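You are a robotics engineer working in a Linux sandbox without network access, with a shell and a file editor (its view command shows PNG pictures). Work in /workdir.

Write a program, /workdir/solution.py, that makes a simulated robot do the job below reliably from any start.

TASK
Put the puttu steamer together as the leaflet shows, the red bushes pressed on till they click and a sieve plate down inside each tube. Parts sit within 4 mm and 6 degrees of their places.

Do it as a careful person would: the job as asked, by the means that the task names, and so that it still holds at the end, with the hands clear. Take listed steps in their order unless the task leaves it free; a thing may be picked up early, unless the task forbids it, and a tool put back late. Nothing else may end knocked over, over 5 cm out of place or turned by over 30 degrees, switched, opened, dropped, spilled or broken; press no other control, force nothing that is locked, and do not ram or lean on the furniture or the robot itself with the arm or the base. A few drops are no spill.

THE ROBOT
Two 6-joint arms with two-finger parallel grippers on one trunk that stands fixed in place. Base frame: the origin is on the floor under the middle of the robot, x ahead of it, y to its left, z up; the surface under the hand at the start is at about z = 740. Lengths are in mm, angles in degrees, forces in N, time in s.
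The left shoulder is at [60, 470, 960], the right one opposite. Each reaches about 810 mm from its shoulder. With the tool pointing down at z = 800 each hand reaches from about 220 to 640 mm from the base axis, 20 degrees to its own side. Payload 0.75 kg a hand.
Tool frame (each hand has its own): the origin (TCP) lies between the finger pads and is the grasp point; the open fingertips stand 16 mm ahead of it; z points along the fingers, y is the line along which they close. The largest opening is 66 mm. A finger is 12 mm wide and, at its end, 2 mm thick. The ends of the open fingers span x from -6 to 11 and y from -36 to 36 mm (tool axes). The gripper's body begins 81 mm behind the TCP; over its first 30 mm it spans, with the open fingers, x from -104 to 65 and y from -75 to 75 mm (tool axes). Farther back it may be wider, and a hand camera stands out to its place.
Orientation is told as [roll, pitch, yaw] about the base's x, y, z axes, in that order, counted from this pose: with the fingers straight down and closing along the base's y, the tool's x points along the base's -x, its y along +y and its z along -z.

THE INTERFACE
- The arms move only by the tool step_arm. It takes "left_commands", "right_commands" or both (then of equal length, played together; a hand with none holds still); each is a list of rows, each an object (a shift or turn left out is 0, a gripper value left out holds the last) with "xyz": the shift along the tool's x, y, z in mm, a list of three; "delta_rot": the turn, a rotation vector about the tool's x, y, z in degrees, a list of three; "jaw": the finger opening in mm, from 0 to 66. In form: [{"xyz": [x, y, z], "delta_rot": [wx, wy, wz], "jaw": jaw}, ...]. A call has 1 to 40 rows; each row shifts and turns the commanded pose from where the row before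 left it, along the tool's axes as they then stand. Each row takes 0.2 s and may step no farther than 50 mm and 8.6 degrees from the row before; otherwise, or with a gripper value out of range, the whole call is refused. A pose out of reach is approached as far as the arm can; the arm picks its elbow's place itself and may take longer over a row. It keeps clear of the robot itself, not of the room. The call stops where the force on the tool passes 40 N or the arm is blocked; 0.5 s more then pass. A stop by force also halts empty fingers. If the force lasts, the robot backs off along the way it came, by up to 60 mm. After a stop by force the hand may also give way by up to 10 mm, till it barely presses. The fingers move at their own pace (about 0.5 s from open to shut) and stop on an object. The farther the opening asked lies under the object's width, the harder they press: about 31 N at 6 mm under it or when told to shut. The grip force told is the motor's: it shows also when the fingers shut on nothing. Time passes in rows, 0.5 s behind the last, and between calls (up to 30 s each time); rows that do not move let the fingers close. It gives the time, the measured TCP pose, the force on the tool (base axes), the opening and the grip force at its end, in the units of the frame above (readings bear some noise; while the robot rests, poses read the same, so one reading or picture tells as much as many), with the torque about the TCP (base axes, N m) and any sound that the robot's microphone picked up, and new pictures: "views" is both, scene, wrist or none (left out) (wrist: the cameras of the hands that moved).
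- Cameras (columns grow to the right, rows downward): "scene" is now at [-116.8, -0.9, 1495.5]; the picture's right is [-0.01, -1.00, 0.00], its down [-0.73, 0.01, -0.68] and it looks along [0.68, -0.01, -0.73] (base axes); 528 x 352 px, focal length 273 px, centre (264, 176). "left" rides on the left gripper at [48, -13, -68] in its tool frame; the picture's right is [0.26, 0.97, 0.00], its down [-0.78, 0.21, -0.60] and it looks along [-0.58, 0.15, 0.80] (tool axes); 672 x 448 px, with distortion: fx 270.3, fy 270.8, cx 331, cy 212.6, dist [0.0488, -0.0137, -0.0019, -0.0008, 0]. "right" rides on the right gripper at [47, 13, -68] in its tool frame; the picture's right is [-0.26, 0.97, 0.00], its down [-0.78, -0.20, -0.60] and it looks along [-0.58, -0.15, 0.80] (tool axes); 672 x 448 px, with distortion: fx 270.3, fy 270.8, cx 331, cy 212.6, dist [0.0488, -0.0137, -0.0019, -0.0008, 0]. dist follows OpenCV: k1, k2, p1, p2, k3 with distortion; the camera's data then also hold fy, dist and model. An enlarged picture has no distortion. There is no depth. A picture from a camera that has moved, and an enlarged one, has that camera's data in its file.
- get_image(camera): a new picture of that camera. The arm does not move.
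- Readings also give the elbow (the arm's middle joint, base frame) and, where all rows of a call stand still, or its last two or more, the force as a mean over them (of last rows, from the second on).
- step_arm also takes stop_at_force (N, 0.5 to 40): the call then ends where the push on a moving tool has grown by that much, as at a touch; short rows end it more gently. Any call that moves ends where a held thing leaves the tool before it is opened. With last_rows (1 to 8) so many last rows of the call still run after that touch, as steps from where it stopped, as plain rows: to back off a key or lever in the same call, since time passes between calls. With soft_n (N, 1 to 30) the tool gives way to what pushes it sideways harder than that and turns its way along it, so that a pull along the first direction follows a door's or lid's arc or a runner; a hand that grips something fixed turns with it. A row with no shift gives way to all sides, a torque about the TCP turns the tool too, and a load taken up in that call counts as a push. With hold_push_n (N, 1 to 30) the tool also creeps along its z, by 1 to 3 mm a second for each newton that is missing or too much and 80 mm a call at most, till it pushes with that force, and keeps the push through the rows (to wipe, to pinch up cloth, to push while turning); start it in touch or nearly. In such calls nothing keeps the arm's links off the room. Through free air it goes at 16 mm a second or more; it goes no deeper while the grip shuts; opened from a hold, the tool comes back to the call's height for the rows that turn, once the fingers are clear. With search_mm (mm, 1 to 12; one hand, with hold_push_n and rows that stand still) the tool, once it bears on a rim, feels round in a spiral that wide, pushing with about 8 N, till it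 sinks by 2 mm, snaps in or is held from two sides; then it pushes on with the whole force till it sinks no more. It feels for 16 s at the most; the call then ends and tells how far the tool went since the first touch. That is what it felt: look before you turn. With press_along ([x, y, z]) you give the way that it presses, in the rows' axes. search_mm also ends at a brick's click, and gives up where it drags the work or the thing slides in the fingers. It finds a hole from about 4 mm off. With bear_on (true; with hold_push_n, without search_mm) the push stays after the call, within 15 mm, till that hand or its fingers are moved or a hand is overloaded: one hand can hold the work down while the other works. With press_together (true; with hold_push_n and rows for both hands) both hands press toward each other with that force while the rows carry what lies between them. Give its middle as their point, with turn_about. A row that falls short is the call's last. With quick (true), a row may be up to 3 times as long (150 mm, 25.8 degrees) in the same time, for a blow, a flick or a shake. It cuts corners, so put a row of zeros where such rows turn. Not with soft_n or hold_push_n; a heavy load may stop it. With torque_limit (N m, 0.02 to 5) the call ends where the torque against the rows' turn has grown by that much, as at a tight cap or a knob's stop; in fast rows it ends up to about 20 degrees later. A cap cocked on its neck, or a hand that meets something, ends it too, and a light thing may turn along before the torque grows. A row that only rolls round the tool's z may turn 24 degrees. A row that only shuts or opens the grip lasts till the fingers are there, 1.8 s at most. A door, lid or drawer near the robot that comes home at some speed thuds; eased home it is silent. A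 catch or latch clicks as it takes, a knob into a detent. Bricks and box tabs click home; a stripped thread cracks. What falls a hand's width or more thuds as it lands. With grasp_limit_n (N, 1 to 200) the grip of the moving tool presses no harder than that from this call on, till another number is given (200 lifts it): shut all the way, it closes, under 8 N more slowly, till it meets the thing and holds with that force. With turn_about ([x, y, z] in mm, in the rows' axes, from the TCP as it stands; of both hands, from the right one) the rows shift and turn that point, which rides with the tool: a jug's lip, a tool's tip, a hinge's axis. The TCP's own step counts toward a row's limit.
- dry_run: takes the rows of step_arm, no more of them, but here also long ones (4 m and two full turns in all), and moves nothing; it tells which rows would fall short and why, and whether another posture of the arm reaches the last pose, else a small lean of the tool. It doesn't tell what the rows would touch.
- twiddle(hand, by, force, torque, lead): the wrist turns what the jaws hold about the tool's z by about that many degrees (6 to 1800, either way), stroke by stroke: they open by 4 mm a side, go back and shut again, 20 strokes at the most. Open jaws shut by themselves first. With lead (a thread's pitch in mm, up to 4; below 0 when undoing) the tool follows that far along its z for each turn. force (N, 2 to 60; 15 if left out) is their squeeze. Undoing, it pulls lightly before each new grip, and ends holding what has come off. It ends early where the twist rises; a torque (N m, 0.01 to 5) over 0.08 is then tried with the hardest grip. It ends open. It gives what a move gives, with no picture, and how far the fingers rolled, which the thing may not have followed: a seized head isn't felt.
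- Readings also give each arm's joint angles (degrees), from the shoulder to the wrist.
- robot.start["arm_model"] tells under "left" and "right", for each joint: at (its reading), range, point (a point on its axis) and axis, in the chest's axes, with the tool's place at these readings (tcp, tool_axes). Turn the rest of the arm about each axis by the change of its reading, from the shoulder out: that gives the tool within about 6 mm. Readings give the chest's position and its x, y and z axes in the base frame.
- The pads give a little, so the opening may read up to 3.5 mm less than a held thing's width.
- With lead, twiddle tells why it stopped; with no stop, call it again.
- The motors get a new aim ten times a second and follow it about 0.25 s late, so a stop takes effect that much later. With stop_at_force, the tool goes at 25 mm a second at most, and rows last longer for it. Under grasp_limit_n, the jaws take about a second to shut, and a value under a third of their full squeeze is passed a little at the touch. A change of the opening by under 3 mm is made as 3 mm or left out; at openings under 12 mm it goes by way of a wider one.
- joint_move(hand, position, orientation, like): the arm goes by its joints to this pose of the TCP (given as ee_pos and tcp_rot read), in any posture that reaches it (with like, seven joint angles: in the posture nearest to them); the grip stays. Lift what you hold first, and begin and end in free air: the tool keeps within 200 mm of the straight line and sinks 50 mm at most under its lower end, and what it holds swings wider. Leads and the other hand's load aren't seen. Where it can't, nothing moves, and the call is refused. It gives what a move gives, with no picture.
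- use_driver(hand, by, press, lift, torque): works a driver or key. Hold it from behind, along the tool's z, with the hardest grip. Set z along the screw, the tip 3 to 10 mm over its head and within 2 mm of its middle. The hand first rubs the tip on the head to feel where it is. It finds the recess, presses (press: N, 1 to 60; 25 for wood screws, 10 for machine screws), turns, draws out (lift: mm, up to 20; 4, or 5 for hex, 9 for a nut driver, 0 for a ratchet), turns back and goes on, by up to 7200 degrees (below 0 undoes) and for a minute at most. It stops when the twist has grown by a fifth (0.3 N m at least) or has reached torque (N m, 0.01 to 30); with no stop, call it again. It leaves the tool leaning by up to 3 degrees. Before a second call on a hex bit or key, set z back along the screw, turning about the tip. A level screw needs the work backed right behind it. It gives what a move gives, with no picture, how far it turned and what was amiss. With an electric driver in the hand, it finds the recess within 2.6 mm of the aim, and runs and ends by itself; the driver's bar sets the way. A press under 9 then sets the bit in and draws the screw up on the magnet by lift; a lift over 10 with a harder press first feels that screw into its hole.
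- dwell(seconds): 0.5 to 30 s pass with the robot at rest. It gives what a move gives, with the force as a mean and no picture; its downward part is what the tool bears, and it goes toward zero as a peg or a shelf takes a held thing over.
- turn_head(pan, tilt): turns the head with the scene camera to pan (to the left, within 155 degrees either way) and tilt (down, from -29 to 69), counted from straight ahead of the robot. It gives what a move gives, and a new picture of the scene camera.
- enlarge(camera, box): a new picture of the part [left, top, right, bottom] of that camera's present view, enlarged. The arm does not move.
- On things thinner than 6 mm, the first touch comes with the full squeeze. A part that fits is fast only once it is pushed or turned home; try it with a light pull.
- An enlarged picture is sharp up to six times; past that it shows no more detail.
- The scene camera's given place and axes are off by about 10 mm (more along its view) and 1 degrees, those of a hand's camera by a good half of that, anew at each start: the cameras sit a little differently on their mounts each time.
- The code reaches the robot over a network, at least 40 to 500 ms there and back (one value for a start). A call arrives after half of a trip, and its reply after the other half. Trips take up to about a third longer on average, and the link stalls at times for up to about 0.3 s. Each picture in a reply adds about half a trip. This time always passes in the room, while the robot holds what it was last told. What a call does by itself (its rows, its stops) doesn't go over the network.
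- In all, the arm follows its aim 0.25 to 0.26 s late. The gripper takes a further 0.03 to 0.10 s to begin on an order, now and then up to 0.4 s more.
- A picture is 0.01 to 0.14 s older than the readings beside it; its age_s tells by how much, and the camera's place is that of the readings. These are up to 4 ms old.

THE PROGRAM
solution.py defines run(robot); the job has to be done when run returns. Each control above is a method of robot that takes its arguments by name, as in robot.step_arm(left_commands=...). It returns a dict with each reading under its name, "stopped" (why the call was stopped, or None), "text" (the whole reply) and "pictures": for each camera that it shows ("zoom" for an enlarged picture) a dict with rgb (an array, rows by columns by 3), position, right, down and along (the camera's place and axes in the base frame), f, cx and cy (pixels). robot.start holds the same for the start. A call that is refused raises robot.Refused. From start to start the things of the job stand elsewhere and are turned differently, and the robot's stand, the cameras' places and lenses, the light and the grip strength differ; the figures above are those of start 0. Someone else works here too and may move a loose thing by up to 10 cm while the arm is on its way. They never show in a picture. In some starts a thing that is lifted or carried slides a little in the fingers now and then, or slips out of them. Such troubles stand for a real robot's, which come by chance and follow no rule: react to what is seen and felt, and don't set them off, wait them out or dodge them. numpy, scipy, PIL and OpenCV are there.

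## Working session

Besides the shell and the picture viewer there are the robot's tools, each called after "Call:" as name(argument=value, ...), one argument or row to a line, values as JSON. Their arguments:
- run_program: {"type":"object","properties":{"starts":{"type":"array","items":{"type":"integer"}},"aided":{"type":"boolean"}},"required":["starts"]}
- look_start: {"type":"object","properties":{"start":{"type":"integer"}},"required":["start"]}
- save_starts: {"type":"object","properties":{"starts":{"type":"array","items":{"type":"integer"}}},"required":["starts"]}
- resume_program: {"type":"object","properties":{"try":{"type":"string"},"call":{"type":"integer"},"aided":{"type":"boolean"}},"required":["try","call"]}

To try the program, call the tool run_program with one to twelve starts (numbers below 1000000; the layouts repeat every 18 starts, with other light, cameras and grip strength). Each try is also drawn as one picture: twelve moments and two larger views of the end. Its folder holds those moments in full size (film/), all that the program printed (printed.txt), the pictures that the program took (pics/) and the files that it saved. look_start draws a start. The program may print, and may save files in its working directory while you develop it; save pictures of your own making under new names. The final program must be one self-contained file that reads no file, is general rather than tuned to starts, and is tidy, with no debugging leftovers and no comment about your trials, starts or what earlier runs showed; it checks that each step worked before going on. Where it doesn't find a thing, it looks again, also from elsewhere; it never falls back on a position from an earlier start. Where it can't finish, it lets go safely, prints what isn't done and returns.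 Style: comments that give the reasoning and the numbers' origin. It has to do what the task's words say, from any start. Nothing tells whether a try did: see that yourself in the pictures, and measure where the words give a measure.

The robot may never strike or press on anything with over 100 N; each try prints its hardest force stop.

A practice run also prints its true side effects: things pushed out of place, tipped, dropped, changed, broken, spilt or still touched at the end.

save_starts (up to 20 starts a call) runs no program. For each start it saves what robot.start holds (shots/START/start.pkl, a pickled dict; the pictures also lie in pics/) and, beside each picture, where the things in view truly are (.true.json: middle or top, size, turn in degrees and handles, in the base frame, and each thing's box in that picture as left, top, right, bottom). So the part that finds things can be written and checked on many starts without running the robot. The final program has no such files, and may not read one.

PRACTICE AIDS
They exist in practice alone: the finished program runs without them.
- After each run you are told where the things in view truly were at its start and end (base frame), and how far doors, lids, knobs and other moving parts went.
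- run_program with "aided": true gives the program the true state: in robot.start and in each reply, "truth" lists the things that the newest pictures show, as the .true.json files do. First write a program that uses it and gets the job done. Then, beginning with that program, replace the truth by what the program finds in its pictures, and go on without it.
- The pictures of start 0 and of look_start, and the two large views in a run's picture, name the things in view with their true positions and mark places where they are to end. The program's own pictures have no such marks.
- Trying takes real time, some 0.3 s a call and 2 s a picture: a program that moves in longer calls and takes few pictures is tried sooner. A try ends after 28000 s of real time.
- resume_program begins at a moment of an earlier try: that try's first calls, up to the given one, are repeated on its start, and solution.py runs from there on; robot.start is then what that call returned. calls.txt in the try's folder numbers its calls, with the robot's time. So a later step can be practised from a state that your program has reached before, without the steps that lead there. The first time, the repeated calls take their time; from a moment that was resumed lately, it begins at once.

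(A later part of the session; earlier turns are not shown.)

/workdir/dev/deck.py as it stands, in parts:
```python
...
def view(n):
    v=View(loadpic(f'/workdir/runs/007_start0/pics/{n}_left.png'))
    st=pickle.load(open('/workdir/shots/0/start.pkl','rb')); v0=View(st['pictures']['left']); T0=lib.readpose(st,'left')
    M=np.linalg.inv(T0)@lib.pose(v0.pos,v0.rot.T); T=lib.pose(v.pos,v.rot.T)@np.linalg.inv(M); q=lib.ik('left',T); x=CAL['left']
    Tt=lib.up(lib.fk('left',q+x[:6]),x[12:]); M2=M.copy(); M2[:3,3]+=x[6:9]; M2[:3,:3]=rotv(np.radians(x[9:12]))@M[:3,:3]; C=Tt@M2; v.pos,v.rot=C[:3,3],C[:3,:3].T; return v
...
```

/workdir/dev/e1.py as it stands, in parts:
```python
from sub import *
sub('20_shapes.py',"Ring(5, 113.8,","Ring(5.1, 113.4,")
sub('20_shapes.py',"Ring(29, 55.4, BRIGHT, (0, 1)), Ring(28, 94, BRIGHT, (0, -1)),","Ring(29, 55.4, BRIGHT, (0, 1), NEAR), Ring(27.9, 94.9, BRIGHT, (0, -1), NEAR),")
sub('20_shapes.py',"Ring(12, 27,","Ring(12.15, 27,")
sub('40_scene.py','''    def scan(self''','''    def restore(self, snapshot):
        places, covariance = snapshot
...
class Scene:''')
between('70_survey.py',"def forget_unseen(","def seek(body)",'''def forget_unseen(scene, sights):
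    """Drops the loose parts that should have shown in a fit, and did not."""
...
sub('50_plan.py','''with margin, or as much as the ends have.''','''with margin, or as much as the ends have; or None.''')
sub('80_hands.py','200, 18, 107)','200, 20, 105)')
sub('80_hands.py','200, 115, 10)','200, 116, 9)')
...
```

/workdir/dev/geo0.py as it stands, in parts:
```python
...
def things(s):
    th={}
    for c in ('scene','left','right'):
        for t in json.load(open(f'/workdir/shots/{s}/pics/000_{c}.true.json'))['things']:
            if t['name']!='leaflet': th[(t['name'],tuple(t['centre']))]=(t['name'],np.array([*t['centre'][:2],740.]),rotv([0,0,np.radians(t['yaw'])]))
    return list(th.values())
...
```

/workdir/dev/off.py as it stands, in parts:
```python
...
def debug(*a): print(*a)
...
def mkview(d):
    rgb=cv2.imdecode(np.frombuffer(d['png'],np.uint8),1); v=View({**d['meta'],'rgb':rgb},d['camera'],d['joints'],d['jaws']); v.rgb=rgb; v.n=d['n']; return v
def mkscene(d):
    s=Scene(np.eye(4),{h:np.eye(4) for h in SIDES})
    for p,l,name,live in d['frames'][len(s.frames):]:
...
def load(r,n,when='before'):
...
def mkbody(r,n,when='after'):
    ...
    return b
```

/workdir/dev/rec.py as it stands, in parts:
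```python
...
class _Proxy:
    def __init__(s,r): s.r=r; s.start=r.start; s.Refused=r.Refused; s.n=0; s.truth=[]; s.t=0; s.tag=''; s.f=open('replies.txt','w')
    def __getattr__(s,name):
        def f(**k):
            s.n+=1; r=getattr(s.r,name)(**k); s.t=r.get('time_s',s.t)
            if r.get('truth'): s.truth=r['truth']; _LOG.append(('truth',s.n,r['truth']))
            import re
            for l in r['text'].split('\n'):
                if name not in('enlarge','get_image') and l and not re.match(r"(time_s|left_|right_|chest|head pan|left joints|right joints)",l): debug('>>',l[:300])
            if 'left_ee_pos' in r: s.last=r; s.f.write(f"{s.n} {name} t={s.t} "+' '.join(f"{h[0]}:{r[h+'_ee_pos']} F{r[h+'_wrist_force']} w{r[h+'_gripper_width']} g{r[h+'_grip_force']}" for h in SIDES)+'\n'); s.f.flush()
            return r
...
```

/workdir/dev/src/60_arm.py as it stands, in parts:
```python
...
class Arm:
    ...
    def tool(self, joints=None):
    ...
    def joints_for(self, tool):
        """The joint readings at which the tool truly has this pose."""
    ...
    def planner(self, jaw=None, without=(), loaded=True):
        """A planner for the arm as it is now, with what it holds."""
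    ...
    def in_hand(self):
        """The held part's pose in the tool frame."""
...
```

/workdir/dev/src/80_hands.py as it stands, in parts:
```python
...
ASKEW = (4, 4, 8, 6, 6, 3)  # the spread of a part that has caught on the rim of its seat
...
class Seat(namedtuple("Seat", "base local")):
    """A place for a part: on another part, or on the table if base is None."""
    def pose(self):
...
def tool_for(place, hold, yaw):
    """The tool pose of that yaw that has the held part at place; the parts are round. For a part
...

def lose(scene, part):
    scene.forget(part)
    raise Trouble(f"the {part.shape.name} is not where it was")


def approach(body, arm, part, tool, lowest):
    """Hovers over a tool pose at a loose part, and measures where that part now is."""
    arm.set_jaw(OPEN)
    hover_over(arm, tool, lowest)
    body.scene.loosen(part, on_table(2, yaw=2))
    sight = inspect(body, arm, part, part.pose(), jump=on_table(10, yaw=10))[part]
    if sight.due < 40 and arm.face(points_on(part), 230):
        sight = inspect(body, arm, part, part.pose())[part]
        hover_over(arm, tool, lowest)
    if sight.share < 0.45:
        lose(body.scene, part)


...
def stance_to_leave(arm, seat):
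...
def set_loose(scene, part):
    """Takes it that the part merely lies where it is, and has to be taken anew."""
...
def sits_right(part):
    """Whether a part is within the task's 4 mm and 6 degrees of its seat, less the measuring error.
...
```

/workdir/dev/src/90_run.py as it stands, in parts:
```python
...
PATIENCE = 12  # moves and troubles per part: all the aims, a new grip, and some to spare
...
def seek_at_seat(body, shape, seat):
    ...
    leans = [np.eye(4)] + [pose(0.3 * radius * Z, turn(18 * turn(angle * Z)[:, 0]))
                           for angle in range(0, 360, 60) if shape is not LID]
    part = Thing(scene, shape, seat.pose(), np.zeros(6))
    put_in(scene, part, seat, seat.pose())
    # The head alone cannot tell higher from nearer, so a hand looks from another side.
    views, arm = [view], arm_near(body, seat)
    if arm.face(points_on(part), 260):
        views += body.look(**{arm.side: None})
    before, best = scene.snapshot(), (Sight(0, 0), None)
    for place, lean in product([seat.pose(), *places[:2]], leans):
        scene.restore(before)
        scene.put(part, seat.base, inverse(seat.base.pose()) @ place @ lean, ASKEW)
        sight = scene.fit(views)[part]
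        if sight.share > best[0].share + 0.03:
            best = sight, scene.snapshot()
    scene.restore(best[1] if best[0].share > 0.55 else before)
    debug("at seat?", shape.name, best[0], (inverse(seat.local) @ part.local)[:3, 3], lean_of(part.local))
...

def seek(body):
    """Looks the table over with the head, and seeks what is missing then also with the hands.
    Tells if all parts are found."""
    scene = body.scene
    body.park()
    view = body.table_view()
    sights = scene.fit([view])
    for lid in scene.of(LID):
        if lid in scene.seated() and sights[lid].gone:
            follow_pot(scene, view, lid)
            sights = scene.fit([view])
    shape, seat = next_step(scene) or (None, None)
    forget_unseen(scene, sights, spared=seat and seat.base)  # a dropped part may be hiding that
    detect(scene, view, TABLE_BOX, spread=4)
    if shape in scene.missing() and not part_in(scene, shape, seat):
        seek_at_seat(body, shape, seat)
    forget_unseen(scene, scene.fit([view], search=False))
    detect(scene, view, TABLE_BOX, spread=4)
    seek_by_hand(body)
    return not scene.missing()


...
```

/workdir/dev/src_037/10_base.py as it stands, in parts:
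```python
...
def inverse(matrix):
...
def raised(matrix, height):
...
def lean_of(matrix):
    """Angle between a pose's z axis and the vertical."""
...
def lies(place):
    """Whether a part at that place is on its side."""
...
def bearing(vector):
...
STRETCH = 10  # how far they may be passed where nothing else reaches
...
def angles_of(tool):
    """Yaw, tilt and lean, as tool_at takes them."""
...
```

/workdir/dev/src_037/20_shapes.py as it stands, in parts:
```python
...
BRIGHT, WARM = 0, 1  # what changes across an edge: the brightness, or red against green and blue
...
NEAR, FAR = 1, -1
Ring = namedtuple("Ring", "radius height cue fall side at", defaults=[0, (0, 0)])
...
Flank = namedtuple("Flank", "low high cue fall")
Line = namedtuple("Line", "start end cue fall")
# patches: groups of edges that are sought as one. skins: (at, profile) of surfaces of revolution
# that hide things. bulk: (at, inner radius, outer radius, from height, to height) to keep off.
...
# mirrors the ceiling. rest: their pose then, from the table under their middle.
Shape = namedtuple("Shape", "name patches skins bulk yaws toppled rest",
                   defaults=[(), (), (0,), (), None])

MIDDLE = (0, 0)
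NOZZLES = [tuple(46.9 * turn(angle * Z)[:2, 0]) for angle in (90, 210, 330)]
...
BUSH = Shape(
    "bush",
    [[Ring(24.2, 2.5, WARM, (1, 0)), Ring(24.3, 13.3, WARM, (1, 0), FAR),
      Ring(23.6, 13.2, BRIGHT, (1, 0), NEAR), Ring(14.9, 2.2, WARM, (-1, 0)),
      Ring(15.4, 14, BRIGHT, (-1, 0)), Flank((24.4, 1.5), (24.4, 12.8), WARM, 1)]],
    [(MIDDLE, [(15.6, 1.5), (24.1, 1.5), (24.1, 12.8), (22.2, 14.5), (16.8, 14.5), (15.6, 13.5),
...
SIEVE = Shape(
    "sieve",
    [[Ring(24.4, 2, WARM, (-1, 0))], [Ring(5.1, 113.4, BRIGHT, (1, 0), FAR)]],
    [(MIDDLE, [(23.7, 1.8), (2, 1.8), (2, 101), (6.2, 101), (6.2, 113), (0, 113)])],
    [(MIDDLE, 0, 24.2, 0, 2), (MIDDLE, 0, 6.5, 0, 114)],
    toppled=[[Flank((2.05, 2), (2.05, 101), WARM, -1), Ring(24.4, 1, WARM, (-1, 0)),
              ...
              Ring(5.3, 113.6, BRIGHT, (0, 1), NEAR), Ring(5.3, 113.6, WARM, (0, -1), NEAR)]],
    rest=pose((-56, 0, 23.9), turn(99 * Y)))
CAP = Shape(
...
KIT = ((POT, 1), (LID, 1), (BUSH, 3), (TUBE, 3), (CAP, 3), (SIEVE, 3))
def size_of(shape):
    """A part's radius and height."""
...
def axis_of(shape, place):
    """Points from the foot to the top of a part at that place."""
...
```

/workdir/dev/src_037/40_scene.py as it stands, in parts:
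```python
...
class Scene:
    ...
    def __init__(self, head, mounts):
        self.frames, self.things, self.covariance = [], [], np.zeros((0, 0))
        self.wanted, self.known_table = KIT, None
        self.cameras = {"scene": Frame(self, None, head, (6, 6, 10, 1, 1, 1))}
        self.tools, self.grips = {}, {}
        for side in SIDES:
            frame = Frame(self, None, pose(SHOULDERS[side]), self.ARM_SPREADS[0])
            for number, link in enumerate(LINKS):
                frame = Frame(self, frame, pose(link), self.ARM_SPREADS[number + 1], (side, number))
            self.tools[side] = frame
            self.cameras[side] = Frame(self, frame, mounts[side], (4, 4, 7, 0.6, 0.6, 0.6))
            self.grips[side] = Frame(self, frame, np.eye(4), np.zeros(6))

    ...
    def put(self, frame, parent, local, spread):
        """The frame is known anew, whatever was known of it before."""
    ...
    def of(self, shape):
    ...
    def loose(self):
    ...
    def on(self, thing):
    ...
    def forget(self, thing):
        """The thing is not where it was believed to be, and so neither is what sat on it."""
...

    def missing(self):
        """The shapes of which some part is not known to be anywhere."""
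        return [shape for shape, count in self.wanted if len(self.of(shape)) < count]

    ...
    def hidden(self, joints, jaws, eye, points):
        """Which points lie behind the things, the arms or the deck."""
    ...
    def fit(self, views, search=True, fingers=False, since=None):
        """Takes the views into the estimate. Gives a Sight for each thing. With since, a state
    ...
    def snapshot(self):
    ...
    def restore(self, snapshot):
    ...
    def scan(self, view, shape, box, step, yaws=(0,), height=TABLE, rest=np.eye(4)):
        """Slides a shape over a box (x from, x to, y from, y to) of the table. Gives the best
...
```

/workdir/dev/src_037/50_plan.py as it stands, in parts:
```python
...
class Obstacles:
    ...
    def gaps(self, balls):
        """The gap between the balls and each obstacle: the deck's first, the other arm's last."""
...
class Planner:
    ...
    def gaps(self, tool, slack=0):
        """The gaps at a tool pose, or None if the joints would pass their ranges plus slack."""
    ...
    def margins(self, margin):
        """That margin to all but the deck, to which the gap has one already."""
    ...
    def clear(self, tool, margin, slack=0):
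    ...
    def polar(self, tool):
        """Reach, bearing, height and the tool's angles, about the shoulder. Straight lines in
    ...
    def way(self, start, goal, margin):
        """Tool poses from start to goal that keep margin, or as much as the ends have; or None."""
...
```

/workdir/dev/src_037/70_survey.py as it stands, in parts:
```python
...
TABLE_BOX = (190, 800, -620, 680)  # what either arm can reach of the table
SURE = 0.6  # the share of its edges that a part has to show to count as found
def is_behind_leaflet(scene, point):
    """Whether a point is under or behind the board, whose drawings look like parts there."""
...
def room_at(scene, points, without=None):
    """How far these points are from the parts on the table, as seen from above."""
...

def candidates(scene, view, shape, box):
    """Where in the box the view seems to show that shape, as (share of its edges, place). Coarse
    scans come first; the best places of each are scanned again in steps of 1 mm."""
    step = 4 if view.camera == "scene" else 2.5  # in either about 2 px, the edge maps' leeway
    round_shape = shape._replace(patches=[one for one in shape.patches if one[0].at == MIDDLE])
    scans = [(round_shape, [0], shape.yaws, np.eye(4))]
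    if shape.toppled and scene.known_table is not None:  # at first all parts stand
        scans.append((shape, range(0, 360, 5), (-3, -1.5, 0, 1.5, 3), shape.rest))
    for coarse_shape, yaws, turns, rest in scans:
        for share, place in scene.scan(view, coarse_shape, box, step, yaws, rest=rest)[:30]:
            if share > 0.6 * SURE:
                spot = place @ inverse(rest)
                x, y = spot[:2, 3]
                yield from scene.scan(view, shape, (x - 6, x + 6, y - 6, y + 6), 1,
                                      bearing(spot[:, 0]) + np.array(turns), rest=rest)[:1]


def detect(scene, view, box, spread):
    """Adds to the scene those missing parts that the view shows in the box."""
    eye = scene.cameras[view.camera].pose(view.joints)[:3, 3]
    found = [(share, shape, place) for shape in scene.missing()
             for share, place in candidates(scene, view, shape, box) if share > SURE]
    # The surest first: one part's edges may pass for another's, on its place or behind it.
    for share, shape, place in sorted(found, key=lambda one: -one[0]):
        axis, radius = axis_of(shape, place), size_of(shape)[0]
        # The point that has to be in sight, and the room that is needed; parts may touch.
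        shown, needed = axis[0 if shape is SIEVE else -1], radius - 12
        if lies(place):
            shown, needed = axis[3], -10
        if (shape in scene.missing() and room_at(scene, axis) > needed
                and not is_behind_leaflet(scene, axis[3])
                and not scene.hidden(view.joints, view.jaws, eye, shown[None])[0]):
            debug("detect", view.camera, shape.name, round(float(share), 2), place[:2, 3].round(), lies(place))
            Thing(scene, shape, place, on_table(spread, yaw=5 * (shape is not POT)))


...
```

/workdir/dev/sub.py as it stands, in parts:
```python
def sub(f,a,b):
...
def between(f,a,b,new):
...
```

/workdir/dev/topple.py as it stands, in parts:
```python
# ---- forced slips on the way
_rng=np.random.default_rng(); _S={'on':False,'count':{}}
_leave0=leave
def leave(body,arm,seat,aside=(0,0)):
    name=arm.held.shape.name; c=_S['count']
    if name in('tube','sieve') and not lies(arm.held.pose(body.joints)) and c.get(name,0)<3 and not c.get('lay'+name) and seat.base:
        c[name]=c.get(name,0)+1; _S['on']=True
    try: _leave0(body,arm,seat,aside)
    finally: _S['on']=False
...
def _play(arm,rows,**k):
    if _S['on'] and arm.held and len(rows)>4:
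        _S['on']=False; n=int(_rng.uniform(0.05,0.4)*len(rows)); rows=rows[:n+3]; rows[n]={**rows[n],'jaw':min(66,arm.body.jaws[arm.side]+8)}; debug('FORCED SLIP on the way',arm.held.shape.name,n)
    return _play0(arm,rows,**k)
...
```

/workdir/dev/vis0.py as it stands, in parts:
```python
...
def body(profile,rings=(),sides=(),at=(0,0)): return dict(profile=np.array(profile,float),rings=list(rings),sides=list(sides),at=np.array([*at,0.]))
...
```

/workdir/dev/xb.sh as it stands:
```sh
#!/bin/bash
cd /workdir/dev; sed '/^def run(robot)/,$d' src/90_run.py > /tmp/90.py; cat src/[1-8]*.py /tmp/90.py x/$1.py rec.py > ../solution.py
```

```bash
cd /workdir/dev; python3 - <<'E'
exec(open('sub.py').read())
between('20_shapes.py','    [(MIDDLE, [(23.7, 1.8)','    rest=pose((-56','''    [(MIDDLE, [(23.7, 1.8), (2, 1.8), (2, 101), (5.6, 101), (5.6, 113), (0, 113)])],
    [(MIDDLE, 0, 24.2, 0, 2), (MIDDLE, 0, 6.5, 0, 114)],
    toppled=[[Flank((2.05, 2), (2.05, 101), WARM, -1), Ring(6, 113.6, WARM, (0, -1), NEAR),
              Flank((5.9, 101), (5.9, 113), WARM, -1), Flank((5.8, 101), (5.8, 113), BRIGHT, 1),
              Ring(24.3, 0, WARM, (0, 1), NEAR), Ring(24.3, 0, BRIGHT, (0, -1), NEAR),
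              Ring(24.3, 2, WARM, (0, -1), NEAR), Ring(24.3, 2, BRIGHT, (0, 1), NEAR)]],
''')
sub('40_scene.py','''        self.wanted, self.known_table = KIT, None
''','''        self.wanted, self.known_table = KIT, None
        self.errors_of_sight = []  # (shape, position) of parts that were not there on a closer look
''')
sub('40_scene.py','''    def missing(self):''','''    def mistrust(self, shape, place):
        """How much to take off the share of a part that seems to show where it misled before."""
        return 0.12 * sum(other is shape and np.linalg.norm(at - place[:3, 3]) < 25
                          for other, at in self.errors_of_sight)

    def missing(self):''')
sub('80_hands.py','''def lose(scene, part):
''','''def lose(scene, part):
    scene.errors_of_sight.append((part.shape, part.pose()[:3, 3]))
''')
sub('80_hands.py','''    if sight.share < 0.45:
''','''    if sight.share < (0.3 if lies(part.pose()) else 0.45):  # on its side it mirrors the table
''')
between('70_survey.py','def candidates(','    # The surest first','''@lru_cache(maxsize=len(KIT))  # a view may be searched twice
def candidates(scene, view, shape, box):
    """Where in the box the view seems to show that shape, as (share of its edges, place). Coarse
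    scans come first; the best places of each are scanned again in steps of 1 mm."""
    step = 4 if view.camera == "scene" else 2.5  # in either about 2 px, the edge maps' leeway
    round_shape = shape._replace(patches=[one for one in shape.patches if one[0].at == MIDDLE])
    scans, found = [(round_shape, [0], shape.yaws, np.eye(4))], []
    if shape.toppled and scene.known_table is not None:  # at first all parts stand
        scans.append((shape, range(0, 360, 5), (-3, -1.5, 0, 1.5, 3), shape.rest))
    for coarse_shape, yaws, turns, rest in scans:
        for share, place in scene.scan(view, coarse_shape, box, step, yaws, rest=rest)[:30]:
            if share > 0.6 * SURE:
                spot = place @ inverse(rest)
                x, y = spot[:2, 3]
                found += scene.scan(view, shape, (x - 6, x + 6, y - 6, y + 6), 1,
                                    bearing(spot[:, 0]) + np.array(turns), rest=rest)[:1]
    return found


def detect(scene, view, box, spread):
    """Adds to the scene those missing parts that the view shows in the box."""
    eye = scene.cameras[view.camera].pose(view.joints)[:3, 3]
    found = [(share - scene.mistrust(shape, place), shape, place) for shape in scene.missing()
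             for share, place in candidates(scene, view, shape, box)]
''')
sub('70_survey.py','if (shape in scene.missing() and room_at','if (share > SURE and shape in scene.missing() and room_at')
sub('20_shapes.py','''Shape = namedtuple("Shape", "name patches skins bulk yaws toppled rest",
                   defaults=[(), (), (0,), (), None])

MIDDLE''','''class Shape(namedtuple("Shape", "name patches skins bulk yaws toppled rest",
                       defaults=[(), (), (0,), (), None])):
    """patches: groups of edges that are sought as one. skins: (at, profile) of the surfaces of
    revolution that hide things. bulk: (at, inner radius, outer radius, from height, to height)
    to keep off. yaws: the turns that look different. The tall parts may topple when they slip;
    toppled: the patches that show then, when their steel mirrors the ceiling; rest: their pose
    then, from the table under their middle."""

    __eq__, __hash__ = object.__eq__, object.__hash__


MIDDLE''')
between('20_shapes.py','# patches: groups of edges','class Shape(','\n\n')
between('90_run.py','    before, best = scene.snapshot(), (Sight','def seek(','''    before, best, state = scene.snapshot(), 0.52, None
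    for place, lean in product([seat.pose(), *places[:2]], leans):
        scene.restore(before)
        scene.put(part, seat.base, inverse(seat.base.pose()) @ place @ lean, ASKEW)
        share = scene.fit(views)[part].share - scene.mistrust(shape, part.pose())
        if share > best + 0.03:  # the plainest guess stands unless another is clearly better
            best, state = share, scene.snapshot()
    scene.restore(state or before)
    debug("at seat?", shape.name, best, (inverse(seat.local) @ part.local)[:3, 3], lean_of(part.local))
    if not state:
        scene.forget(part)
    elif not sits_right(part):
        set_loose(scene, part)


''')
E
sed -n 1,28p src/20_shapes.py; cat > x/v4.py <<'E'
exec(open('/workdir/dev/off.py').read())
import time
cv2.setNumThreads(1)
D=pickle.load(open('/workdir/dev/lying.pkl','rb'))+pickle.load(open('/workdir/dev/lying2.pkl','rb'))
D=[(r,p,sd,w) for r,name,p,vs in D if name=='sieve' for sd,w in vs if w['camera']=='scene']
for r,p,sd,w in D[int(sys.argv[1])::2]:
    sh=SIEVE; s=mkscene(sd); v=mkview(w); s.known_table=1; t0=time.process_time()
    for t in list(s.loose()):
        if t.shape is sh and lies(t.pose()) or t.shape is sh and np.linalg.norm(t.pose()[:2,3]-p[:2])<70: s.forget(t)
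    C=sorted(candidates(s,v,sh,TABLE_BOX),key=lambda c:-c[0]); eye=s.cameras[v.camera].pose(v.joints)[:3,3]; out=[]
    for share,P in C:
        ax=axis_of(sh,P); shown,needed=(ax[3],-10) if lies(P) else (ax[-(sh is not SIEVE)],size_of(sh)[0]-12)
        ok=room_at(s,ax)>needed and not is_behind_leaflet(s,ax[3]) and not s.hidden(v.joints,v.jaws,eye,shown[None])[0]
        key=('L' if lies(P) else 'U',int(np.linalg.norm(ax[3,:2]-p[:2])//15*15),int(round(bearing(P[:,2])/30)*30) if lies(P) else 0)
        if ok and key not in [o[1] for o in out]: out.append((round(float(share),2),key))
    print(r,round(time.process_time()-t0),'s',out[:5],flush=True)
E
OMP_NUM_THREADS=1 python3 x/v4.py 0 > /tmp/r0.txt 2>&1 & OMP_NUM_THREADS=1 python3 x/v4.py 1 > /tmp/r1.txt 2>&1; wait; cat /tmp/r0.txt /tmp/r1.txt
```

```text
# ----------------------------------------------------------------------------------- the parts
# Each part is told in its own frame: the origin in the middle of its foot, z up. The sizes were
# measured on close pictures. Only edges are listed that show in any light; the bare steel sides
# mirror the table and hardly show.

BRIGHT, WARM = 0, 1  # what changes across an edge: the brightness, or red against green and blue
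# A circle; fall is the way (outward, upward) in which the cue falls across it. Some show only on
# the side that is NEAR the camera, or FAR from it.
NEAR, FAR = 1, -1
Ring = namedtuple("Ring", "radius height cue fall side at", defaults=[0, (0, 0)])
# The two outlines of a cone from (radius, height) low to high; fall is +1 outward, -1 inward.
Flank = namedtuple("Flank", "low high cue fall")
Line = namedtuple("Line", "start end cue fall")


class Shape(namedtuple("Shape", "name patches skins bulk yaws toppled rest",
                       defaults=[(), (), (0,), (), None])):
    """patches: groups of edges that are sought as one. skins: (at, profile) of the surfaces of
    revolution that hide things. bulk: (at, inner radius, outer radius, from height, to height)
    to keep off. yaws: the turns that look different. The tall parts may topple when they slip;
    toppled: the patches that show then, when their steel mirrors the ceiling; rest: their pose
    then, from the table under their middle."""

    __eq__, __hash__ = object.__eq__, object.__hash__


MIDDLE = (0, 0)
NOZZLES = [tuple(46.9 * turn(angle * Z)[:2, 0]) for angle in (90, 210, 330)]
036_start34 96 s [(0.81, ('L', 0, 150)), (0.47, ('L', 0, -30)), (0.43, ('L', 660, -30)), (0.37, ('U', 465, 0))]
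036_start0 98 s [(0.82, ('L', 0, 120)), (0.54, ('L', 0, 150)), (0.5, ('L', 390, 0)), (0.47, ('L', 60, -150))]
037_start14 87 s [(0.84, ('L', 0, -90)), (0.53, ('L', 585, 60)), (0.52, ('L', 495, 60)), (0.5, ('L', 435, -30)), (0.49, ('L', 420, -30))]
036_start3 98 s [(0.83, ('L', 0, 30)), (0.39, ('L', 15, -150)), (0.39, ('L', 390, -30)), (0.37, ('L', 0, -150))]
037_start23 99 s [(0.79, ('L', 0, 150)), (0.72, ('L', 195, 90)), (0.7, ('L', 255, -90)), (0.69, ('L', 195, -90)), (0.68, ('L', 225, 90))]
037_start10 88 s [(0.85, ('L', 0, -90)), (0.81, ('L', 0, -120)), (0.48, ('L', 0, 60))]
```

```bash
cd /workdir/dev; python3 - <<'E'
exec(open('sub.py').read())
sub('80_hands.py','''    scene.errors_of_sight.append((part.shape, part.pose()[:3, 3]))
''','')
sub('80_hands.py','''it mirrors the table
''','''it mirrors the table
        body.scene.errors_of_sight.append((part.shape, part.pose()[:3, 3]))
''')
between('40_scene.py','    def mistrust(','    def missing(','''    def mistrust(self, shape, place):
        """How much to take off a part's share near places where the pictures have misled."""
        return sum(0.12 * np.exp(-np.linalg.norm(at - place[:3, 3]) / 120)
                   for other, at in self.errors_of_sight if other is shape)

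''')
s=open('rec.py').read()
s=s.replace("            s.n+=1; r=getattr","            if _time.process_time()-s.t0>s.limit: raise RuntimeError('dev cpu limit')\n            s.n+=1; r=getattr").replace("s.n=0; s.truth=[]","s.t0=_time.process_time(); s.limit=1300; s.n=0; s.truth=[]")
open('rec.py','w').write(s)
s=open('topple.py').read()
s=s.replace("c.get(name,0)<3 and","c.get(name,0)<(2 if name=='sieve' else _NT) and").replace("_S={'on':False,'count':{}}","_S={'on':False,'count':{}}; _NT=int(_rng.choice([0,2]))").replace("_rng.uniform(0.05,0.4)","_rng.uniform(0.25,0.6)")
s+='''
STEPS=STEPS[:4]; PATIENCE=8
_ru0=routes_upright
def routes_upright(body,parts):
    R=_ru0(body,parts); n=parts[0].shape.name
    if not _S['count'].get('alt'+n):
        _S['count']['alt'+n]=1
        for h in ([16] if n=='tube' else _rng.permutation([1,55])):
            Q=[r for r in R if r[3].height==h and r[0]<35]
            if Q: return Q
    return R
'''
open('topple.py','w').write(s)
E
./build.sh topple; awk 'length>100' src/*.py | grep -v debug
```

```text
(no output)
```

Call:
run_program(
  starts=[28,13,25,2],
  aided=true,
)

```text
start 28: the program ran to its end; ended at 1970 s after 1456 calls; force stops 0; side effects: puttu sieve0 was dropped, not set down; puttu tube2 was dropped, not set down; picture: runs/038_start28/film.png
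truly, at the start (base frame, mm): steamer pot middle [406.0, 12.0, 780.0], turned -92.0 degrees; nozzle lid middle [494.0, 268.0, 762.0], turned -123.0 degrees; puttu tube middle [495.0, -195.0, 803.0], turned -76.0 degrees; sieve plate middle [559.0, -43.0, 797.0], turned -125.0 degrees; vented cap middle [450.0, -460.0, 760.0], turned -36.0 degrees; puttu tube middle [300.0, -367.0, 803.0], turned -15.0 degrees; sieve plate middle [282.0, -248.0, 797.0], turned -42.0 degrees; vented cap middle [685.0, -74.0, 760.0], turned 55.0 degrees; puttu tube middle [493.0, -283.0, 803.0], turned 72.0 degrees; sieve plate middle [381.0, -311.0, 797.0], turned 92.0 degrees; vented cap middle [410.0, -156.0, 760.0], turned -90.0 degrees; rubber bush middle [257.0, 115.0, 747.0], turned 159.0 degrees; rubber bush middle [311.0, 220.0, 747.0], turned 174.0 degrees; rubber bush middle [306.0, 373.0, 747.0], turned -98.0 degrees; leaflet middle [749.0, 214.0, 873.0], turned -95.0 degrees
truly, at the end (base frame, mm): steamer pot middle [406.0, 12.0, 780.0], turned -92.0 degrees; nozzle lid middle [405.0, 12.0, 834.0], turned -138.0 degrees; puttu tube middle [436.0, -23.0, 886.0], turned -76.0 degrees; sieve plate middle [359.0, 4.0, 901.0], turned 139.0 degrees; vented cap middle [450.0, -460.0, 760.0], turned -36.0 degrees; puttu tube middle [420.0, 56.0, 886.0], turned 150.0 degrees; sieve plate middle [420.0, 56.0, 901.0], turned 2.0 degrees; vented cap middle [685.0, -74.0, 760.0], turned 55.0 degrees; puttu tube middle [359.0, 3.0, 886.0], turned -9.0 degrees; sieve plate middle [437.0, -22.0, 901.0], turned 63.0 degrees; vented cap middle [408.0, -160.0, 760.0], turned -91.0 degrees
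the tube slipped out of the fingers
the tube slipped out of the fingers
the sieve slipped out of the fingers
not in place: cap (3 of 3)
cpu 564 calls 1456 MB 312

start 13: the program ran to its end; ended at 2129 s after 1481 calls; force stops 0; side effects: puttu sieve1 was dropped, not set down; puttu tube0 was dropped, not set down; picture: runs/038_start13/film.png
truly, at the start (base frame, mm): steamer pot middle [444.0, 135.0, 780.0], turned -77.0 degrees; nozzle lid middle [449.0, 430.0, 762.0], turned -159.0 degrees; puttu tube middle [464.0, -130.0, 803.0], turned -93.0 degrees; sieve plate middle [388.0, -41.0, 797.0], turned 89.0 degrees; vented cap middle [249.0, 107.0, 760.0], turned -104.0 degrees; puttu tube middle [402.0, -223.0, 803.0], turned -50.0 degrees; sieve plate middle [295.0, -57.0, 797.0], turned -170.0 degrees; vented cap middle [247.0, -146.0, 760.0], turned 64.0 degrees; puttu tube middle [502.0, -252.0, 803.0], turned 169.0 degrees; sieve plate middle [677.0, -329.0, 797.0], turned -63.0 degrees; vented cap middle [479.0, -358.0, 760.0], turned -126.0 degrees; rubber bush middle [288.0, 203.0, 747.0], turned 160.0 degrees; rubber bush middle [259.0, 288.0, 747.0], turned -118.0 degrees; rubber bush middle [248.0, 437.0, 747.0], turned -102.0 degrees
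truly, at the end (base frame, mm): steamer pot middle [444.0, 135.0, 780.0], turned -77.0 degrees; nozzle lid middle [446.0, 134.0, 834.0], turned 156.0 degrees; puttu tube middle [418.0, 171.0, 886.0], turned -101.0 degrees; sieve plate middle [493.0, 139.0, 901.0], turned 44.0 degrees; vented cap middle [194.0, 91.0, 760.0], turned -112.0 degrees; puttu tube middle [426.0, 90.0, 886.0], turned -97.0 degrees; sieve plate middle [419.0, 170.0, 901.0], turned -18.0 degrees; vented cap middle [247.0, -146.0, 760.0], turned 64.0 degrees; puttu tube middle [493.0, 139.0, 886.0], turned -162.0 degrees; sieve plate middle [426.0, 90.0, 901.0], turned 28.0 degrees; vented cap middle [479.0, -358.0, 760.0], turned -126.0 degrees
the tube slipped out of the fingers
the tube slipped out of the fingers
the sieve slipped out of the fingers
not in place: cap (3 of 3)
cpu 655 calls 1481 MB 301

start 25: the program ran to its end; ended at 2202 s after 1446 calls; force stops 0; side effects: none; picture: runs/038_start25/film.png
truly, at the start (base frame, mm): steamer pot middle [370.0, 33.0, 780.0], turned -84.0 degrees; nozzle lid middle [347.0, 251.0, 762.0], turned 90.0 degrees; puttu tube middle [457.0, -132.0, 803.0], turned -94.0 degrees; sieve plate middle [358.0, -358.0, 797.0], turned -68.0 degrees; vented cap middle [226.0, -142.0, 760.0], turned 26.0 degrees; puttu tube middle [455.0, -210.0, 803.0], turned -90.0 degrees; sieve plate middle [651.0, -167.0, 797.0], turned -161.0 degrees; vented cap middle [269.0, -252.0, 760.0], turned -173.0 degrees; puttu tube middle [493.0, -312.0, 803.0], turned -27.0 degrees; sieve plate middle [379.0, -151.0, 797.0], turned -172.0 degrees; vented cap middle [549.0, -149.0, 760.0], turned -106.0 degrees; rubber bush middle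 [201.0, -1.0, 747.0], turned -31.0 degrees; rubber bush middle [248.0, 425.0, 747.0], turned -9.0 degrees; rubber bush middle [392.0, 431.0, 747.0], turned 100.0 degrees
truly, at the end (base frame, mm): steamer pot middle [370.0, 33.0, 780.0], turned -84.0 degrees; nozzle lid middle [370.0, 32.0, 834.0], turned 60.0 degrees; puttu tube middle [329.0, 57.0, 886.0], turned -93.0 degrees; sieve plate middle [371.0, -14.0, 901.0], turned 49.0 degrees; vented cap middle [226.0, -142.0, 760.0], turned 26.0 degrees; puttu tube middle [370.0, -14.0, 886.0], turned -89.0 degrees; sieve plate middle [412.0, 56.0, 901.0], turned -86.0 degrees; vented cap middle [269.0, -252.0, 760.0], turned -173.0 degrees; puttu tube middle [411.0, 56.0, 886.0], turned -42.0 degrees; sieve plate middle [328.0, 57.0, 901.0], turned 12.0 degrees; vented cap middle [549.0, -149.0, 760.0], turned -106.0 degrees
the bush is not where it was
the bush does not sit right
no free way for the right arm
no free way for the right arm
no free way for the right arm
no free way for the right arm
the sieve slipped out of the fingers
not in place: cap (3 of 3)
cpu 384 calls 1446 MB 286

start 2: the program ran to its end; ended at 1880 s after 1577 calls; force stops 0; side effects: none; picture: runs/038_start2/film.png
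truly, at the start (base frame, mm): steamer pot middle [512.0, 129.0, 780.0], turned -90.0 degrees; nozzle lid middle [537.0, 387.0, 762.0], turned -18.0 degrees; puttu tube middle [585.0, -189.0, 803.0], turned 55.0 degrees; sieve plate middle [360.0, 51.0, 797.0], turned 169.0 degrees; vented cap middle [343.0, -70.0, 760.0], turned -115.0 degrees; puttu tube middle [550.0, -86.0, 803.0], turned -90.0 degrees; sieve plate middle [503.0, -8.0, 797.0], turned 74.0 degrees; vented cap middle [460.0, -181.0, 760.0], turned 67.0 degrees; puttu tube middle [417.0, -329.0, 803.0], turned -14.0 degrees; sieve plate middle [560.0, -306.0, 797.0], turned 143.0 degrees; vented cap middle [336.0, -205.0, 760.0], turned -93.0 degrees; rubber bush middle [358.0, 192.0, 747.0], turned 85.0 degrees; rubber bush middle [307.0, 277.0, 747.0], turned 121.0 degrees; rubber bush middle [298.0, 409.0, 747.0], turned -99.0 degrees
truly, at the end (base frame, mm): steamer pot middle [512.0, 129.0, 780.0], turned -90.0 degrees; nozzle lid middle [511.0, 129.0, 834.0], turned -33.0 degrees; puttu tube middle [464.0, 131.0, 886.0], turned -4.0 degrees; sieve plate middle [465.0, 131.0, 901.0], turned -79.0 degrees; vented cap middle [343.0, -70.0, 760.0], turned -115.0 degrees; puttu tube middle [538.0, 169.0, 886.0], turned -88.0 degrees; sieve plate middle [538.0, 169.0, 901.0], turned 89.0 degrees; vented cap middle [460.0, -181.0, 760.0], turned 67.0 degrees; puttu tube middle [533.0, 88.0, 886.0], turned 91.0 degrees; sieve plate middle [534.0, 88.0, 901.0], turned 158.0 degrees; vented cap middle [336.0, -205.0, 760.0], turned -93.0 degrees
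the tube slipped out of the fingers
the tube is not where it was
the sieve slipped out of the fingers
not in place: cap (3 of 3)
cpu 751 calls 1577 MB 309
```

```bash
cd /workdir/runs; for s in 28 13 25 2; do echo == $s; awk '/FORCED|TROUBLE/{f=1} f' 038_start$s/debug.txt | grep "LYING\|FORCED\|TROUBLE\|truth\|detect\|at seat\|unseen\|heard: thud\|740\.\]" | cut -c1-170 | head -40; done; grep -A12 "LYING" 038_start28/debug.txt | grep -v "route.* 8[24][0-9]\.\]" | cut -c1-170 | head -50
```

```text
== 28
[499] FORCED SLIP on the way tube 6
[500] >> heard: thud
[500] TROUBLE the tube slipped out of the fingers
[512] detect scene tube 0.95 [ 498. -260.] False
[512] truth []
[552] FORCED SLIP on the way tube 4
[553] >> heard: thud
[553] TROUBLE the tube slipped out of the fingers
[565] detect scene tube 0.91 [ 445. -255.] True
[565] truth [('tube', [381.0, -247.0, 768.0], 90)]
[720] route tube [ 445. -254.] LYING 10.3 right 16 251 [ 507. -392.  768.]
[792] route tube [ 506. -391.] LYING 3.1 right 109 44 [ 540. -330.  740.]
[982] FORCED SLIP on the way sieve 9
[983] >> heard: thud
[983] TROUBLE the sieve slipped out of the fingers
[995] unseen cap [ 413. -158.] Sight(due=np.float64(67.0), found=np.float64(14.04153823852539))
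[995] detect scene cap 0.99 [ 410. -162.] False
[995] detect scene sieve 0.61 [ 687. -122.] True
[995] truth [('sieve', [646.0, -81.0, 755.0], 99)]
[1080] route sieve [ 285. -250.]  7.4 right 107 0 [ 270. -120.  740.]
[1230] route sieve [ 689. -122.] LYING 21.4 right 1 90 [ 215. -137.  764.]
[1299] route sieve [ 215. -138.] LYING 7.2 right 55 -53 [ 300. -360.  740.]
== 13
[497] FORCED SLIP on the way tube 5
[498] >> heard: thud
[498] TROUBLE the tube slipped out of the fingers
[510] detect scene tube 0.99 [438. -96.] False
[510] truth []
[550] FORCED SLIP on the way tube 16
[551] >> heard: thud
[551] TROUBLE the tube slipped out of the fingers
[563] unseen cap [248. 107.] Sight(due=np.float64(74.0), found=np.float64(5.381078720092773))
[563] detect scene tube 0.8 [258. 178.] True
[579] detect left cap 0.79 [192.  91.] False
[579] truth [('tube', [283.0, 119.0, 768.0], 90)]
[580] route tube [ 503. -251.]  6.7 right 109 19 [480. -30. 740.]
[800] route tube [257. 178.] LYING 11.2 left 16 82 [214. 242. 768.]
[872] route tube [213. 244.] LYING 3.0 left 109 44 [270. 210. 740.]
[1059] FORCED SLIP on the way sieve 5
[1060] >> heard: thud
[1060] TROUBLE the sieve slipped out of the fingers
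[1072] detect scene sieve 0.77 [297.  -9.] True
[1072] truth [('sieve', [298.0, 47.0, 755.0], 99)]
[1163] route sieve [ 680. -329.]  7.5 right 107 25 [390. -30. 740.]
[1315] route sieve [297. -10.] LYING 16.3 left 55 53 [270. 210. 740.]
== 25
[469] TROUBLE the bush is not where it was
[492] at seat? bush 0.52 [0. 0. 0.] 0.0
[508] detect left bush 0.96 [193. -52.] False
[508] truth []
[584] TROUBLE the bush does not sit right
[882] TROUBLE no free way for the right arm
[883] TROUBLE no free way for the right arm
[884] TROUBLE no free way for the right arm
[885] TROUBLE no free way for the right arm
[960] FORCED SLIP on the way sieve 8
[961] >> heard: thud
[961] TROUBLE the sieve slipped out of the fingers
[973] detect scene sieve 0.85 [ 283. -108.] True
[973] truth [('sieve', [296.0, -164.0, 755.0], 99)]
[973] route sieve [ 649. -164.]  10.0 right 107 43 [270. 180. 740.]
[1211] route sieve [ 282. -108.] LYING 18.2 right 1 90 [ 341. -153.  764.]
[1281] route sieve [ 341. -154.] LYING 5.7 right 55 53 [ 390. -180.  740.]
== 2
[571] FORCED SLIP on the way tube 7
[572] >> heard: thud
[572] TROUBLE the tube slipped out of the fingers
[584] detect scene tube 0.84 [417. -18.] True
[584] truth [('tube', [435.0, -78.0, 768.0], 90)]
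[584] route tube [551. -86.]  7.3 right 109 34 [300. 150. 740.]
[804] route tube [417. -19.] LYING 10.4 right 16 64 [ 410. -282.  768.]
[876] route tube [ 410. -282.] LYING 2.6 right 109 44 [ 450. -300.  740.]
[895] TROUBLE the tube is not where it was
[911] detect scene tube 0.83 [ 409. -281.] True
[911] truth [('tube', [449.0, -329.0, 767.0], 90)]
[911] route tube [ 409. -281.] LYING 3.2 right 109 -44 [ 390. -300.  740.]
[984] route tube [ 390. -300.]  5.9 right 109 11 [420. -30. 740.]
[1164] FORCED SLIP on the way sieve 9
[1165] >> heard: thud
[1165] TROUBLE the sieve slipped out of the fingers
[1177] detect scene sieve 0.77 [358. 210.] True
[1177] truth [('sieve', [370.0, 266.0, 755.0], 99)]
[1263] route sieve [ 562. -307.]  10.2 right 107 11 [330.  30. 740.]
[1415] route sieve [358. 209.] LYING 5.7 left 55 53 [300. 150. 740.]
[720] route tube [ 445. -254.] LYING 10.3 right 16 251 [ 507. -392.  768.]
[726] fit69 tube err[ 0.3 -0.9  0.2] true tilt 90 foot [735.0, 801.0] lean 90.1 z 767.8 | *tube:0.59/400
[739] fit70 tube err[ 0.4 -1.  -0. ] true tilt 90 foot [735.0, 801.0] lean 90.0 z 767.6 | *tube:0.46/240
[754] width 54.7 off [ 0.61  0.16 -0.48]
[763] fit71 tube err[ 0.6 -0.9 -0.4] true tilt 90 foot [779.0, 845.0] lean 90.1 z 811.2 | *tube:0.53/328
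[768] fit72 tube err[ 0.9 -1.  -1.3] true tilt 90 foot [786.0, 853.0] lean 90.5 z 818.7 | *tube:0.54/411
[781] rests at -1.5
[791] fit73 tube err[-0.2 -0.7  1.8] true tilt 90 foot [735.0, 800.0] lean 90.1 z 768.5 | *tube:0.46/493
[792] route tube [ 506. -391.] LYING 3.1 right 109 44 [ 540. -330.  740.]
[798] fit74 tube err[ 0.3 -0.7  1.4] true tilt 90 foot [735.0, 800.0] lean 90.1 z 768.2 | *tube:0.66/503
[811] fit75 tube err[ 0.3 -0.8  1.3] true tilt 90 foot [735.0, 800.0] lean 90.2 z 768.1 | *tube:0.69/274
[827] width 55.4 off [0.5  0.89 0.01]
[836] fit76 tube err[ 1.  -0.6  6.9] true tilt 83 foot [767.0, 847.0] lean 90.3 z 813.8 | *tube:0.19/288
[841] fit77 tube err[ 0.6 -4.8 -1. ] true tilt 8 foot [791.0, 923.0] lean 3.3 z 793.1 | sieve:0.00/12 *tube:0.23/331
[854] rests at 0.5
[864] fit78 tube err[ 0.2 -2.  -0.1] true tilt 0 foot [740.0, 865.0] lean 0.0 z 740.0 | sieve:0.00/12 *tube:0.62/273
[871] fit79 tube err[ 0.2 -1.9 -0. ] true tilt 0 foot [740.0, 865.0] lean 0.1 z 740.0 | *tube:0.80/320
[884] fit80 tube err[ 0.2 -1.9 -0. ] true tilt 0 foot [740.0, 865.0] lean 0.1 z 740.0 | *tube:0.49/195
[895] width 55.1 off [-0.73  0.22 -0.49]
[904] fit81 tube err[-0.6 -1.5  0.3] true tilt 0 foot [786.0, 911.0] lean 0.4 z 785.4 | *tube:0.74/317
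--
[1230] route sieve [ 689. -122.] LYING 21.4 right 1 90 [ 215. -137.  764.]
[1236] fit105 sieve err[-0.7 -0.7  0.4] true tilt 99 foot [715.0, 795.0] lean 99.0 z 764.0 | *sieve:0.54/269
[1249] fit106 sieve err[-0.7 -0.7  0.4] true tilt 99 foot [715.0, 795.0] lean 99.0 z 764.0 | leaflet:0.31/14 *sieve:0.29/120
[1260] width 1.8 off [-0.87 -1.12  0.33]
[1269] fit107 sieve err[ 1.  -1.3 -1.5] true tilt 99 foot [761.0, 840.0] lean 99.0 z 808.1 | *sieve:0.34/161
[1275] fit108 sieve err[ 0.7  0.3 -1.1] true tilt 98 foot [769.0, 851.0] lean 98.6 z 817.1 | *sieve:0.44/119
[1288] rests at -0.5
[1298] fit109 sieve err[ 0.1 -1.9 -1.9] true tilt 99 foot [713.0, 797.0] lean 100.1 z 762.8 | *sieve:0.39/215
[1299] route sieve [ 215. -138.] LYING 7.2 right 55 -53 [ 300. -360.  740.]
[1305] fit110 sieve err[ 0.7 -0.5 -0.9] true tilt 99 foot [713.0, 797.0] lean 98.8 z 762.5 | *sieve:0.57/327
[1318] fit111 sieve err[ 0.7 -0.5 -1. ] true tilt 99 foot [713.0, 797.0] lean 98.8 z 762.4 | *sieve:0.46/91
[1329] width 2.5 off [-0.36 -0.67  0.07]
[1338] fit112 sieve err[-0.6 -0.4 -0.3] true tilt 99 foot [759.0, 842.0] lean 98.4 z 808.8 | *sieve:0.48/153
[1343] fit113 sieve err[ 0.8 -0.8 -0. ] true tilt 2 foot [785.0, 901.0] lean 1.6 z 785.7 | *sieve:1.00/61
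[1356] rests at -0.4
[1366] fit114 sieve err[ 0.7 -0.8  0.3] true tilt 0 foot [740.0, 854.0] lean 0.0 z 740.0 | *sieve:1.00/75
[1373] fit115 sieve err[ 0.6 -0.6  0.2] true tilt 0 foot [740.0, 854.0] lean 0.0 z 739.9 | *sieve:0.92/72
[1386] fit116 sieve err[ 0.6 -0.7  0.2] true tilt 0 foot [740.0, 854.0] lean 0.0 z 739.9 | *sieve:1.00/36
[1393] width 11.5 off [ 0.43  0.23 -0.87]
[1402] fit117 sieve err[ 0.4 -0.4  0.1] true tilt 0 foot [786.0, 900.0] lean 0.3 z 785.8 | *sieve:1.00/82
```

```bash
cd /workdir/runs; awk -F'[][]' '$2>=505 && $2<=640 || $2>=845 && $2<=925' 038_start25/debug.txt | cut -c1-200
```

```text
[508] detect left bush 0.96 [193. -52.] False
[508] truth []
[509] route bush [193. -51.]  17.3 right 11.5 25 [326.  58. 824.]
[515] fit90 bush err[ 1.2 -0.7  0.8] true tilt 0 foot [740.0, 755.0] lean 0.0 z 740.1 | *bush:0.59/134
[530] fit91 bush err[ 1.3 -0.9  0.7] true tilt 0 foot [740.0, 755.0] lean 0.0 z 740.0 | *bush:0.64/208
[536] width 47.3 off [ 0.87 -1.47 -1.61]
[545] fit92 bush err[ 0.6 -1.4  3.8] true tilt 45 foot [763.0, 820.0] lean 0.7 z 787.1 | *bush:0.12/195
[550] fit93 bush err[0.9 0.4 3.4] true tilt 53 foot [871.0, 934.0] lean 0.9 z 897.7 | bush:0.00/23 *bush:0.09/169
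[569] rests at 3.9
[579] fit94 bush err[ 4.9 -0.3 -8.7] true tilt 25 foot [820.0, 861.0] lean 0.1 z 823.6 | *bush:0.26/222
[584] jumped bush Sight(due=np.float64(222.0), found=np.float64(62.425636291503906)) Sight(due=np.float64(243.0), found=np.float64(161.70391845703125))
[584] fit95 bush err[ 0.2 -0.6  0.3] true tilt 25 foot [820.0, 861.0] lean 13.6 z 832.8 | *bush:0.67/243
[584] sits bush [-0.96  2.86  9.14] 13.7
[584] TROUBLE the bush does not sit right
[587] route bush [323.  59.]  2.8 left 11.5 0 [326.  58. 824.]
[593] fit96 bush err[ 0.2 -0.5  0.6] true tilt 25 foot [820.0, 861.0] lean 13.1 z 833.1 | sieve:0.45/22 *bush:0.72/310
[606] fit97 bush err[ 0.2 -0.5  0.6] true tilt 25 foot [820.0, 861.0] lean 13.9 z 833.1 | *bush:0.55/241
[612] width 48.2 off [-0.82  0.12 -1.29]
[622] fit98 bush err[-0.2  0.5  0.1] true tilt 25 foot [879.0, 921.0] lean 16.2 z 892.6 | *bush:0.51/251
[627] jumped bush Sight(due=np.float64(322.0), found=np.float64(153.0698013305664)) Sight(due=np.float64(324.0), found=np.float64(206.46118927001953))
[627] fit99 bush err[ 1.2  0.3 -0.8] true tilt 11 foot [893.0, 918.0] lean 11.2 z 897.6 | *bush:0.64/324
[849] fit113 tube err[ 0.3  1.5 -0.2] true tilt 0 foot [740.0, 865.0] lean 0.1 z 740.0 | *tube:0.87/320
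[862] fit114 tube err[ 0.4  1.6 -0.2] true tilt 0 foot [740.0, 865.0] lean 0.1 z 740.0 | *tube:0.70/199
[873] width 55.3 off [-0.6  -0.14 -1.42]
[882] fit115 tube err[ 0.9  1.1 -0.6] true tilt 0 foot [786.0, 912.0] lean 0.3 z 785.5 | *tube:0.65/313
[882] TROUBLE no free way for the right arm
[883] TROUBLE no free way for the right arm
[884] TROUBLE no free way for the right arm
[885] TROUBLE no free way for the right arm
[891] fit116 tube err[ 0.5  0.5 -0.5] true tilt 2 foot [898.0, 1025.0] lean 1.7 z 898.7 | *tube:0.70/320
[912] rests at 0.3
[922] fit117 tube err[0.6 1.  0.3] true tilt 0 foot [824.0, 949.0] lean 0.2 z 823.5 | *tube:0.70/319
[922] sits tube [-1.04  0.69  0.64] 0.0
[923] route sieve [ 377. -149.]  6.5 left 107 34 [409.  59. 843.]
```

```bash
cd /workdir/dev; grep "^\[84[0-9]\] route" ../runs/038_start25/debug.txt; cat > x/way.py <<'E'
exec(open('/workdir/dev/off.py').read())
b=mkbody('038_start25',115); s=b.scene; arm=b.arms['right']; arm.grasp=GRASPS['tube']
bu=[x for x in s.of(BUSH) if not s.on(x)][0]; seat=Seat(bu,pose()); print(seat.pose()[:3,3],arm.tool()[:3,3],angles_of(arm.tool()),b.joints['right'])
for k in range(5):
    st=stance_to_leave(arm,seat); tool=tool_for(seat.pose(),arm.in_hand(),st.yaw); pl=arm.planner()
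    h=next((h for h in np.arange(50,210,12) if pl.clear(raised(tool,h),pl.margins(22),slack=5)),None)
    g=raised(tool,h or 50); G=pl.gaps(g,STRETCH)
    print(st,h,arm.joints_for(g),None if G is None else (G.argmin(),G.min(),G[0]),pl.polar(arm.tool()),pl.polar(g),[pl.way(arm.tool(),g,m) is not None for m in (30,18,8)])
    arm.failed.append(tool)
G=pl.gaps(arm.tool(),180); print(G.round())
E
OMP_NUM_THREADS=1 python3 x/way.py
```

```text
[843] route tube [ 455. -130.]  1.7 right 109 19 [327.  57. 823.]
[326.76  57.3  822.74] [ 455.7  -128.28  897.68] [45.12 18.94 -0.27] [-38.52  24.56  88.68  -5.97  47.49   5.72]
Stance(cost=np.float64(1.4589582417768048), yaw=90) 110 [-58.39  41.37  30.55 -13.2   90.81  28.11] (np.int64(20), np.float64(22.584251595475067), np.float64(157.2610232148395)) [522.83  40.81 897.68   4.31  18.94  -0.27] [ 591.32   63.21 1045.92   26.9    19.07   -0.34] [False, False, True]
Stance(cost=np.float64(1.6486682280448202), yaw=30) 110 [-65.38  44.26  25.13   7.47  94.7  -34.91] (np.int64(20), np.float64(22.644713079545213), np.float64(157.2788192793227)) [522.83  40.81 897.68   4.31  18.94  -0.27] [ 591.33   63.11 1045.92  -33.08   19.02   -0.08] [False, False, True]
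Stance(cost=np.float64(6.893647798298548), yaw=105) None [-56.96  40.55  43.78 -17.66  81.85  46.44] (np.int64(25), np.float64(17.826186701662852), np.float64(128.06067059147205)) [522.83  40.81 897.68   4.31  18.94  -0.27] [591.16  63.23 985.92  41.9   19.04  -0.4 ] [False, False, True]
Stance(cost=np.float64(7.102248072922254), yaw=15) None [-66.64  43.27  38.76  11.26  86.07 -53.15] (np.int64(25), np.float64(17.52325336258757), np.float64(128.0555328870189)) [522.83  40.81 897.68   4.31  18.94  -0.27] [591.18  63.09 985.92 -48.08  18.97  -0.03] [False, False, True]
Stance(cost=np.float64(9.209450160562909), yaw=45) 62 [-63.8   36.55  48.59   2.88  76.59 -21.32] (np.int64(21), np.float64(22.177573836038157), np.float64(132.52323295224386)) [522.83  40.81 897.68   4.31  18.94  -0.27] [591.43  63.14 997.92 -18.09  19.06  -0.14] [False, True, True]
[232.  43. 148. 243. 116. 163. 574. 196. 149. 160.  49.  44. 164. 184. 139.  91. 199. 182. 115. 123.  56.  71. 172. 192.  71. 144. 182. 101. 148.  64.  69.  40.  54. 172. 506.]
```

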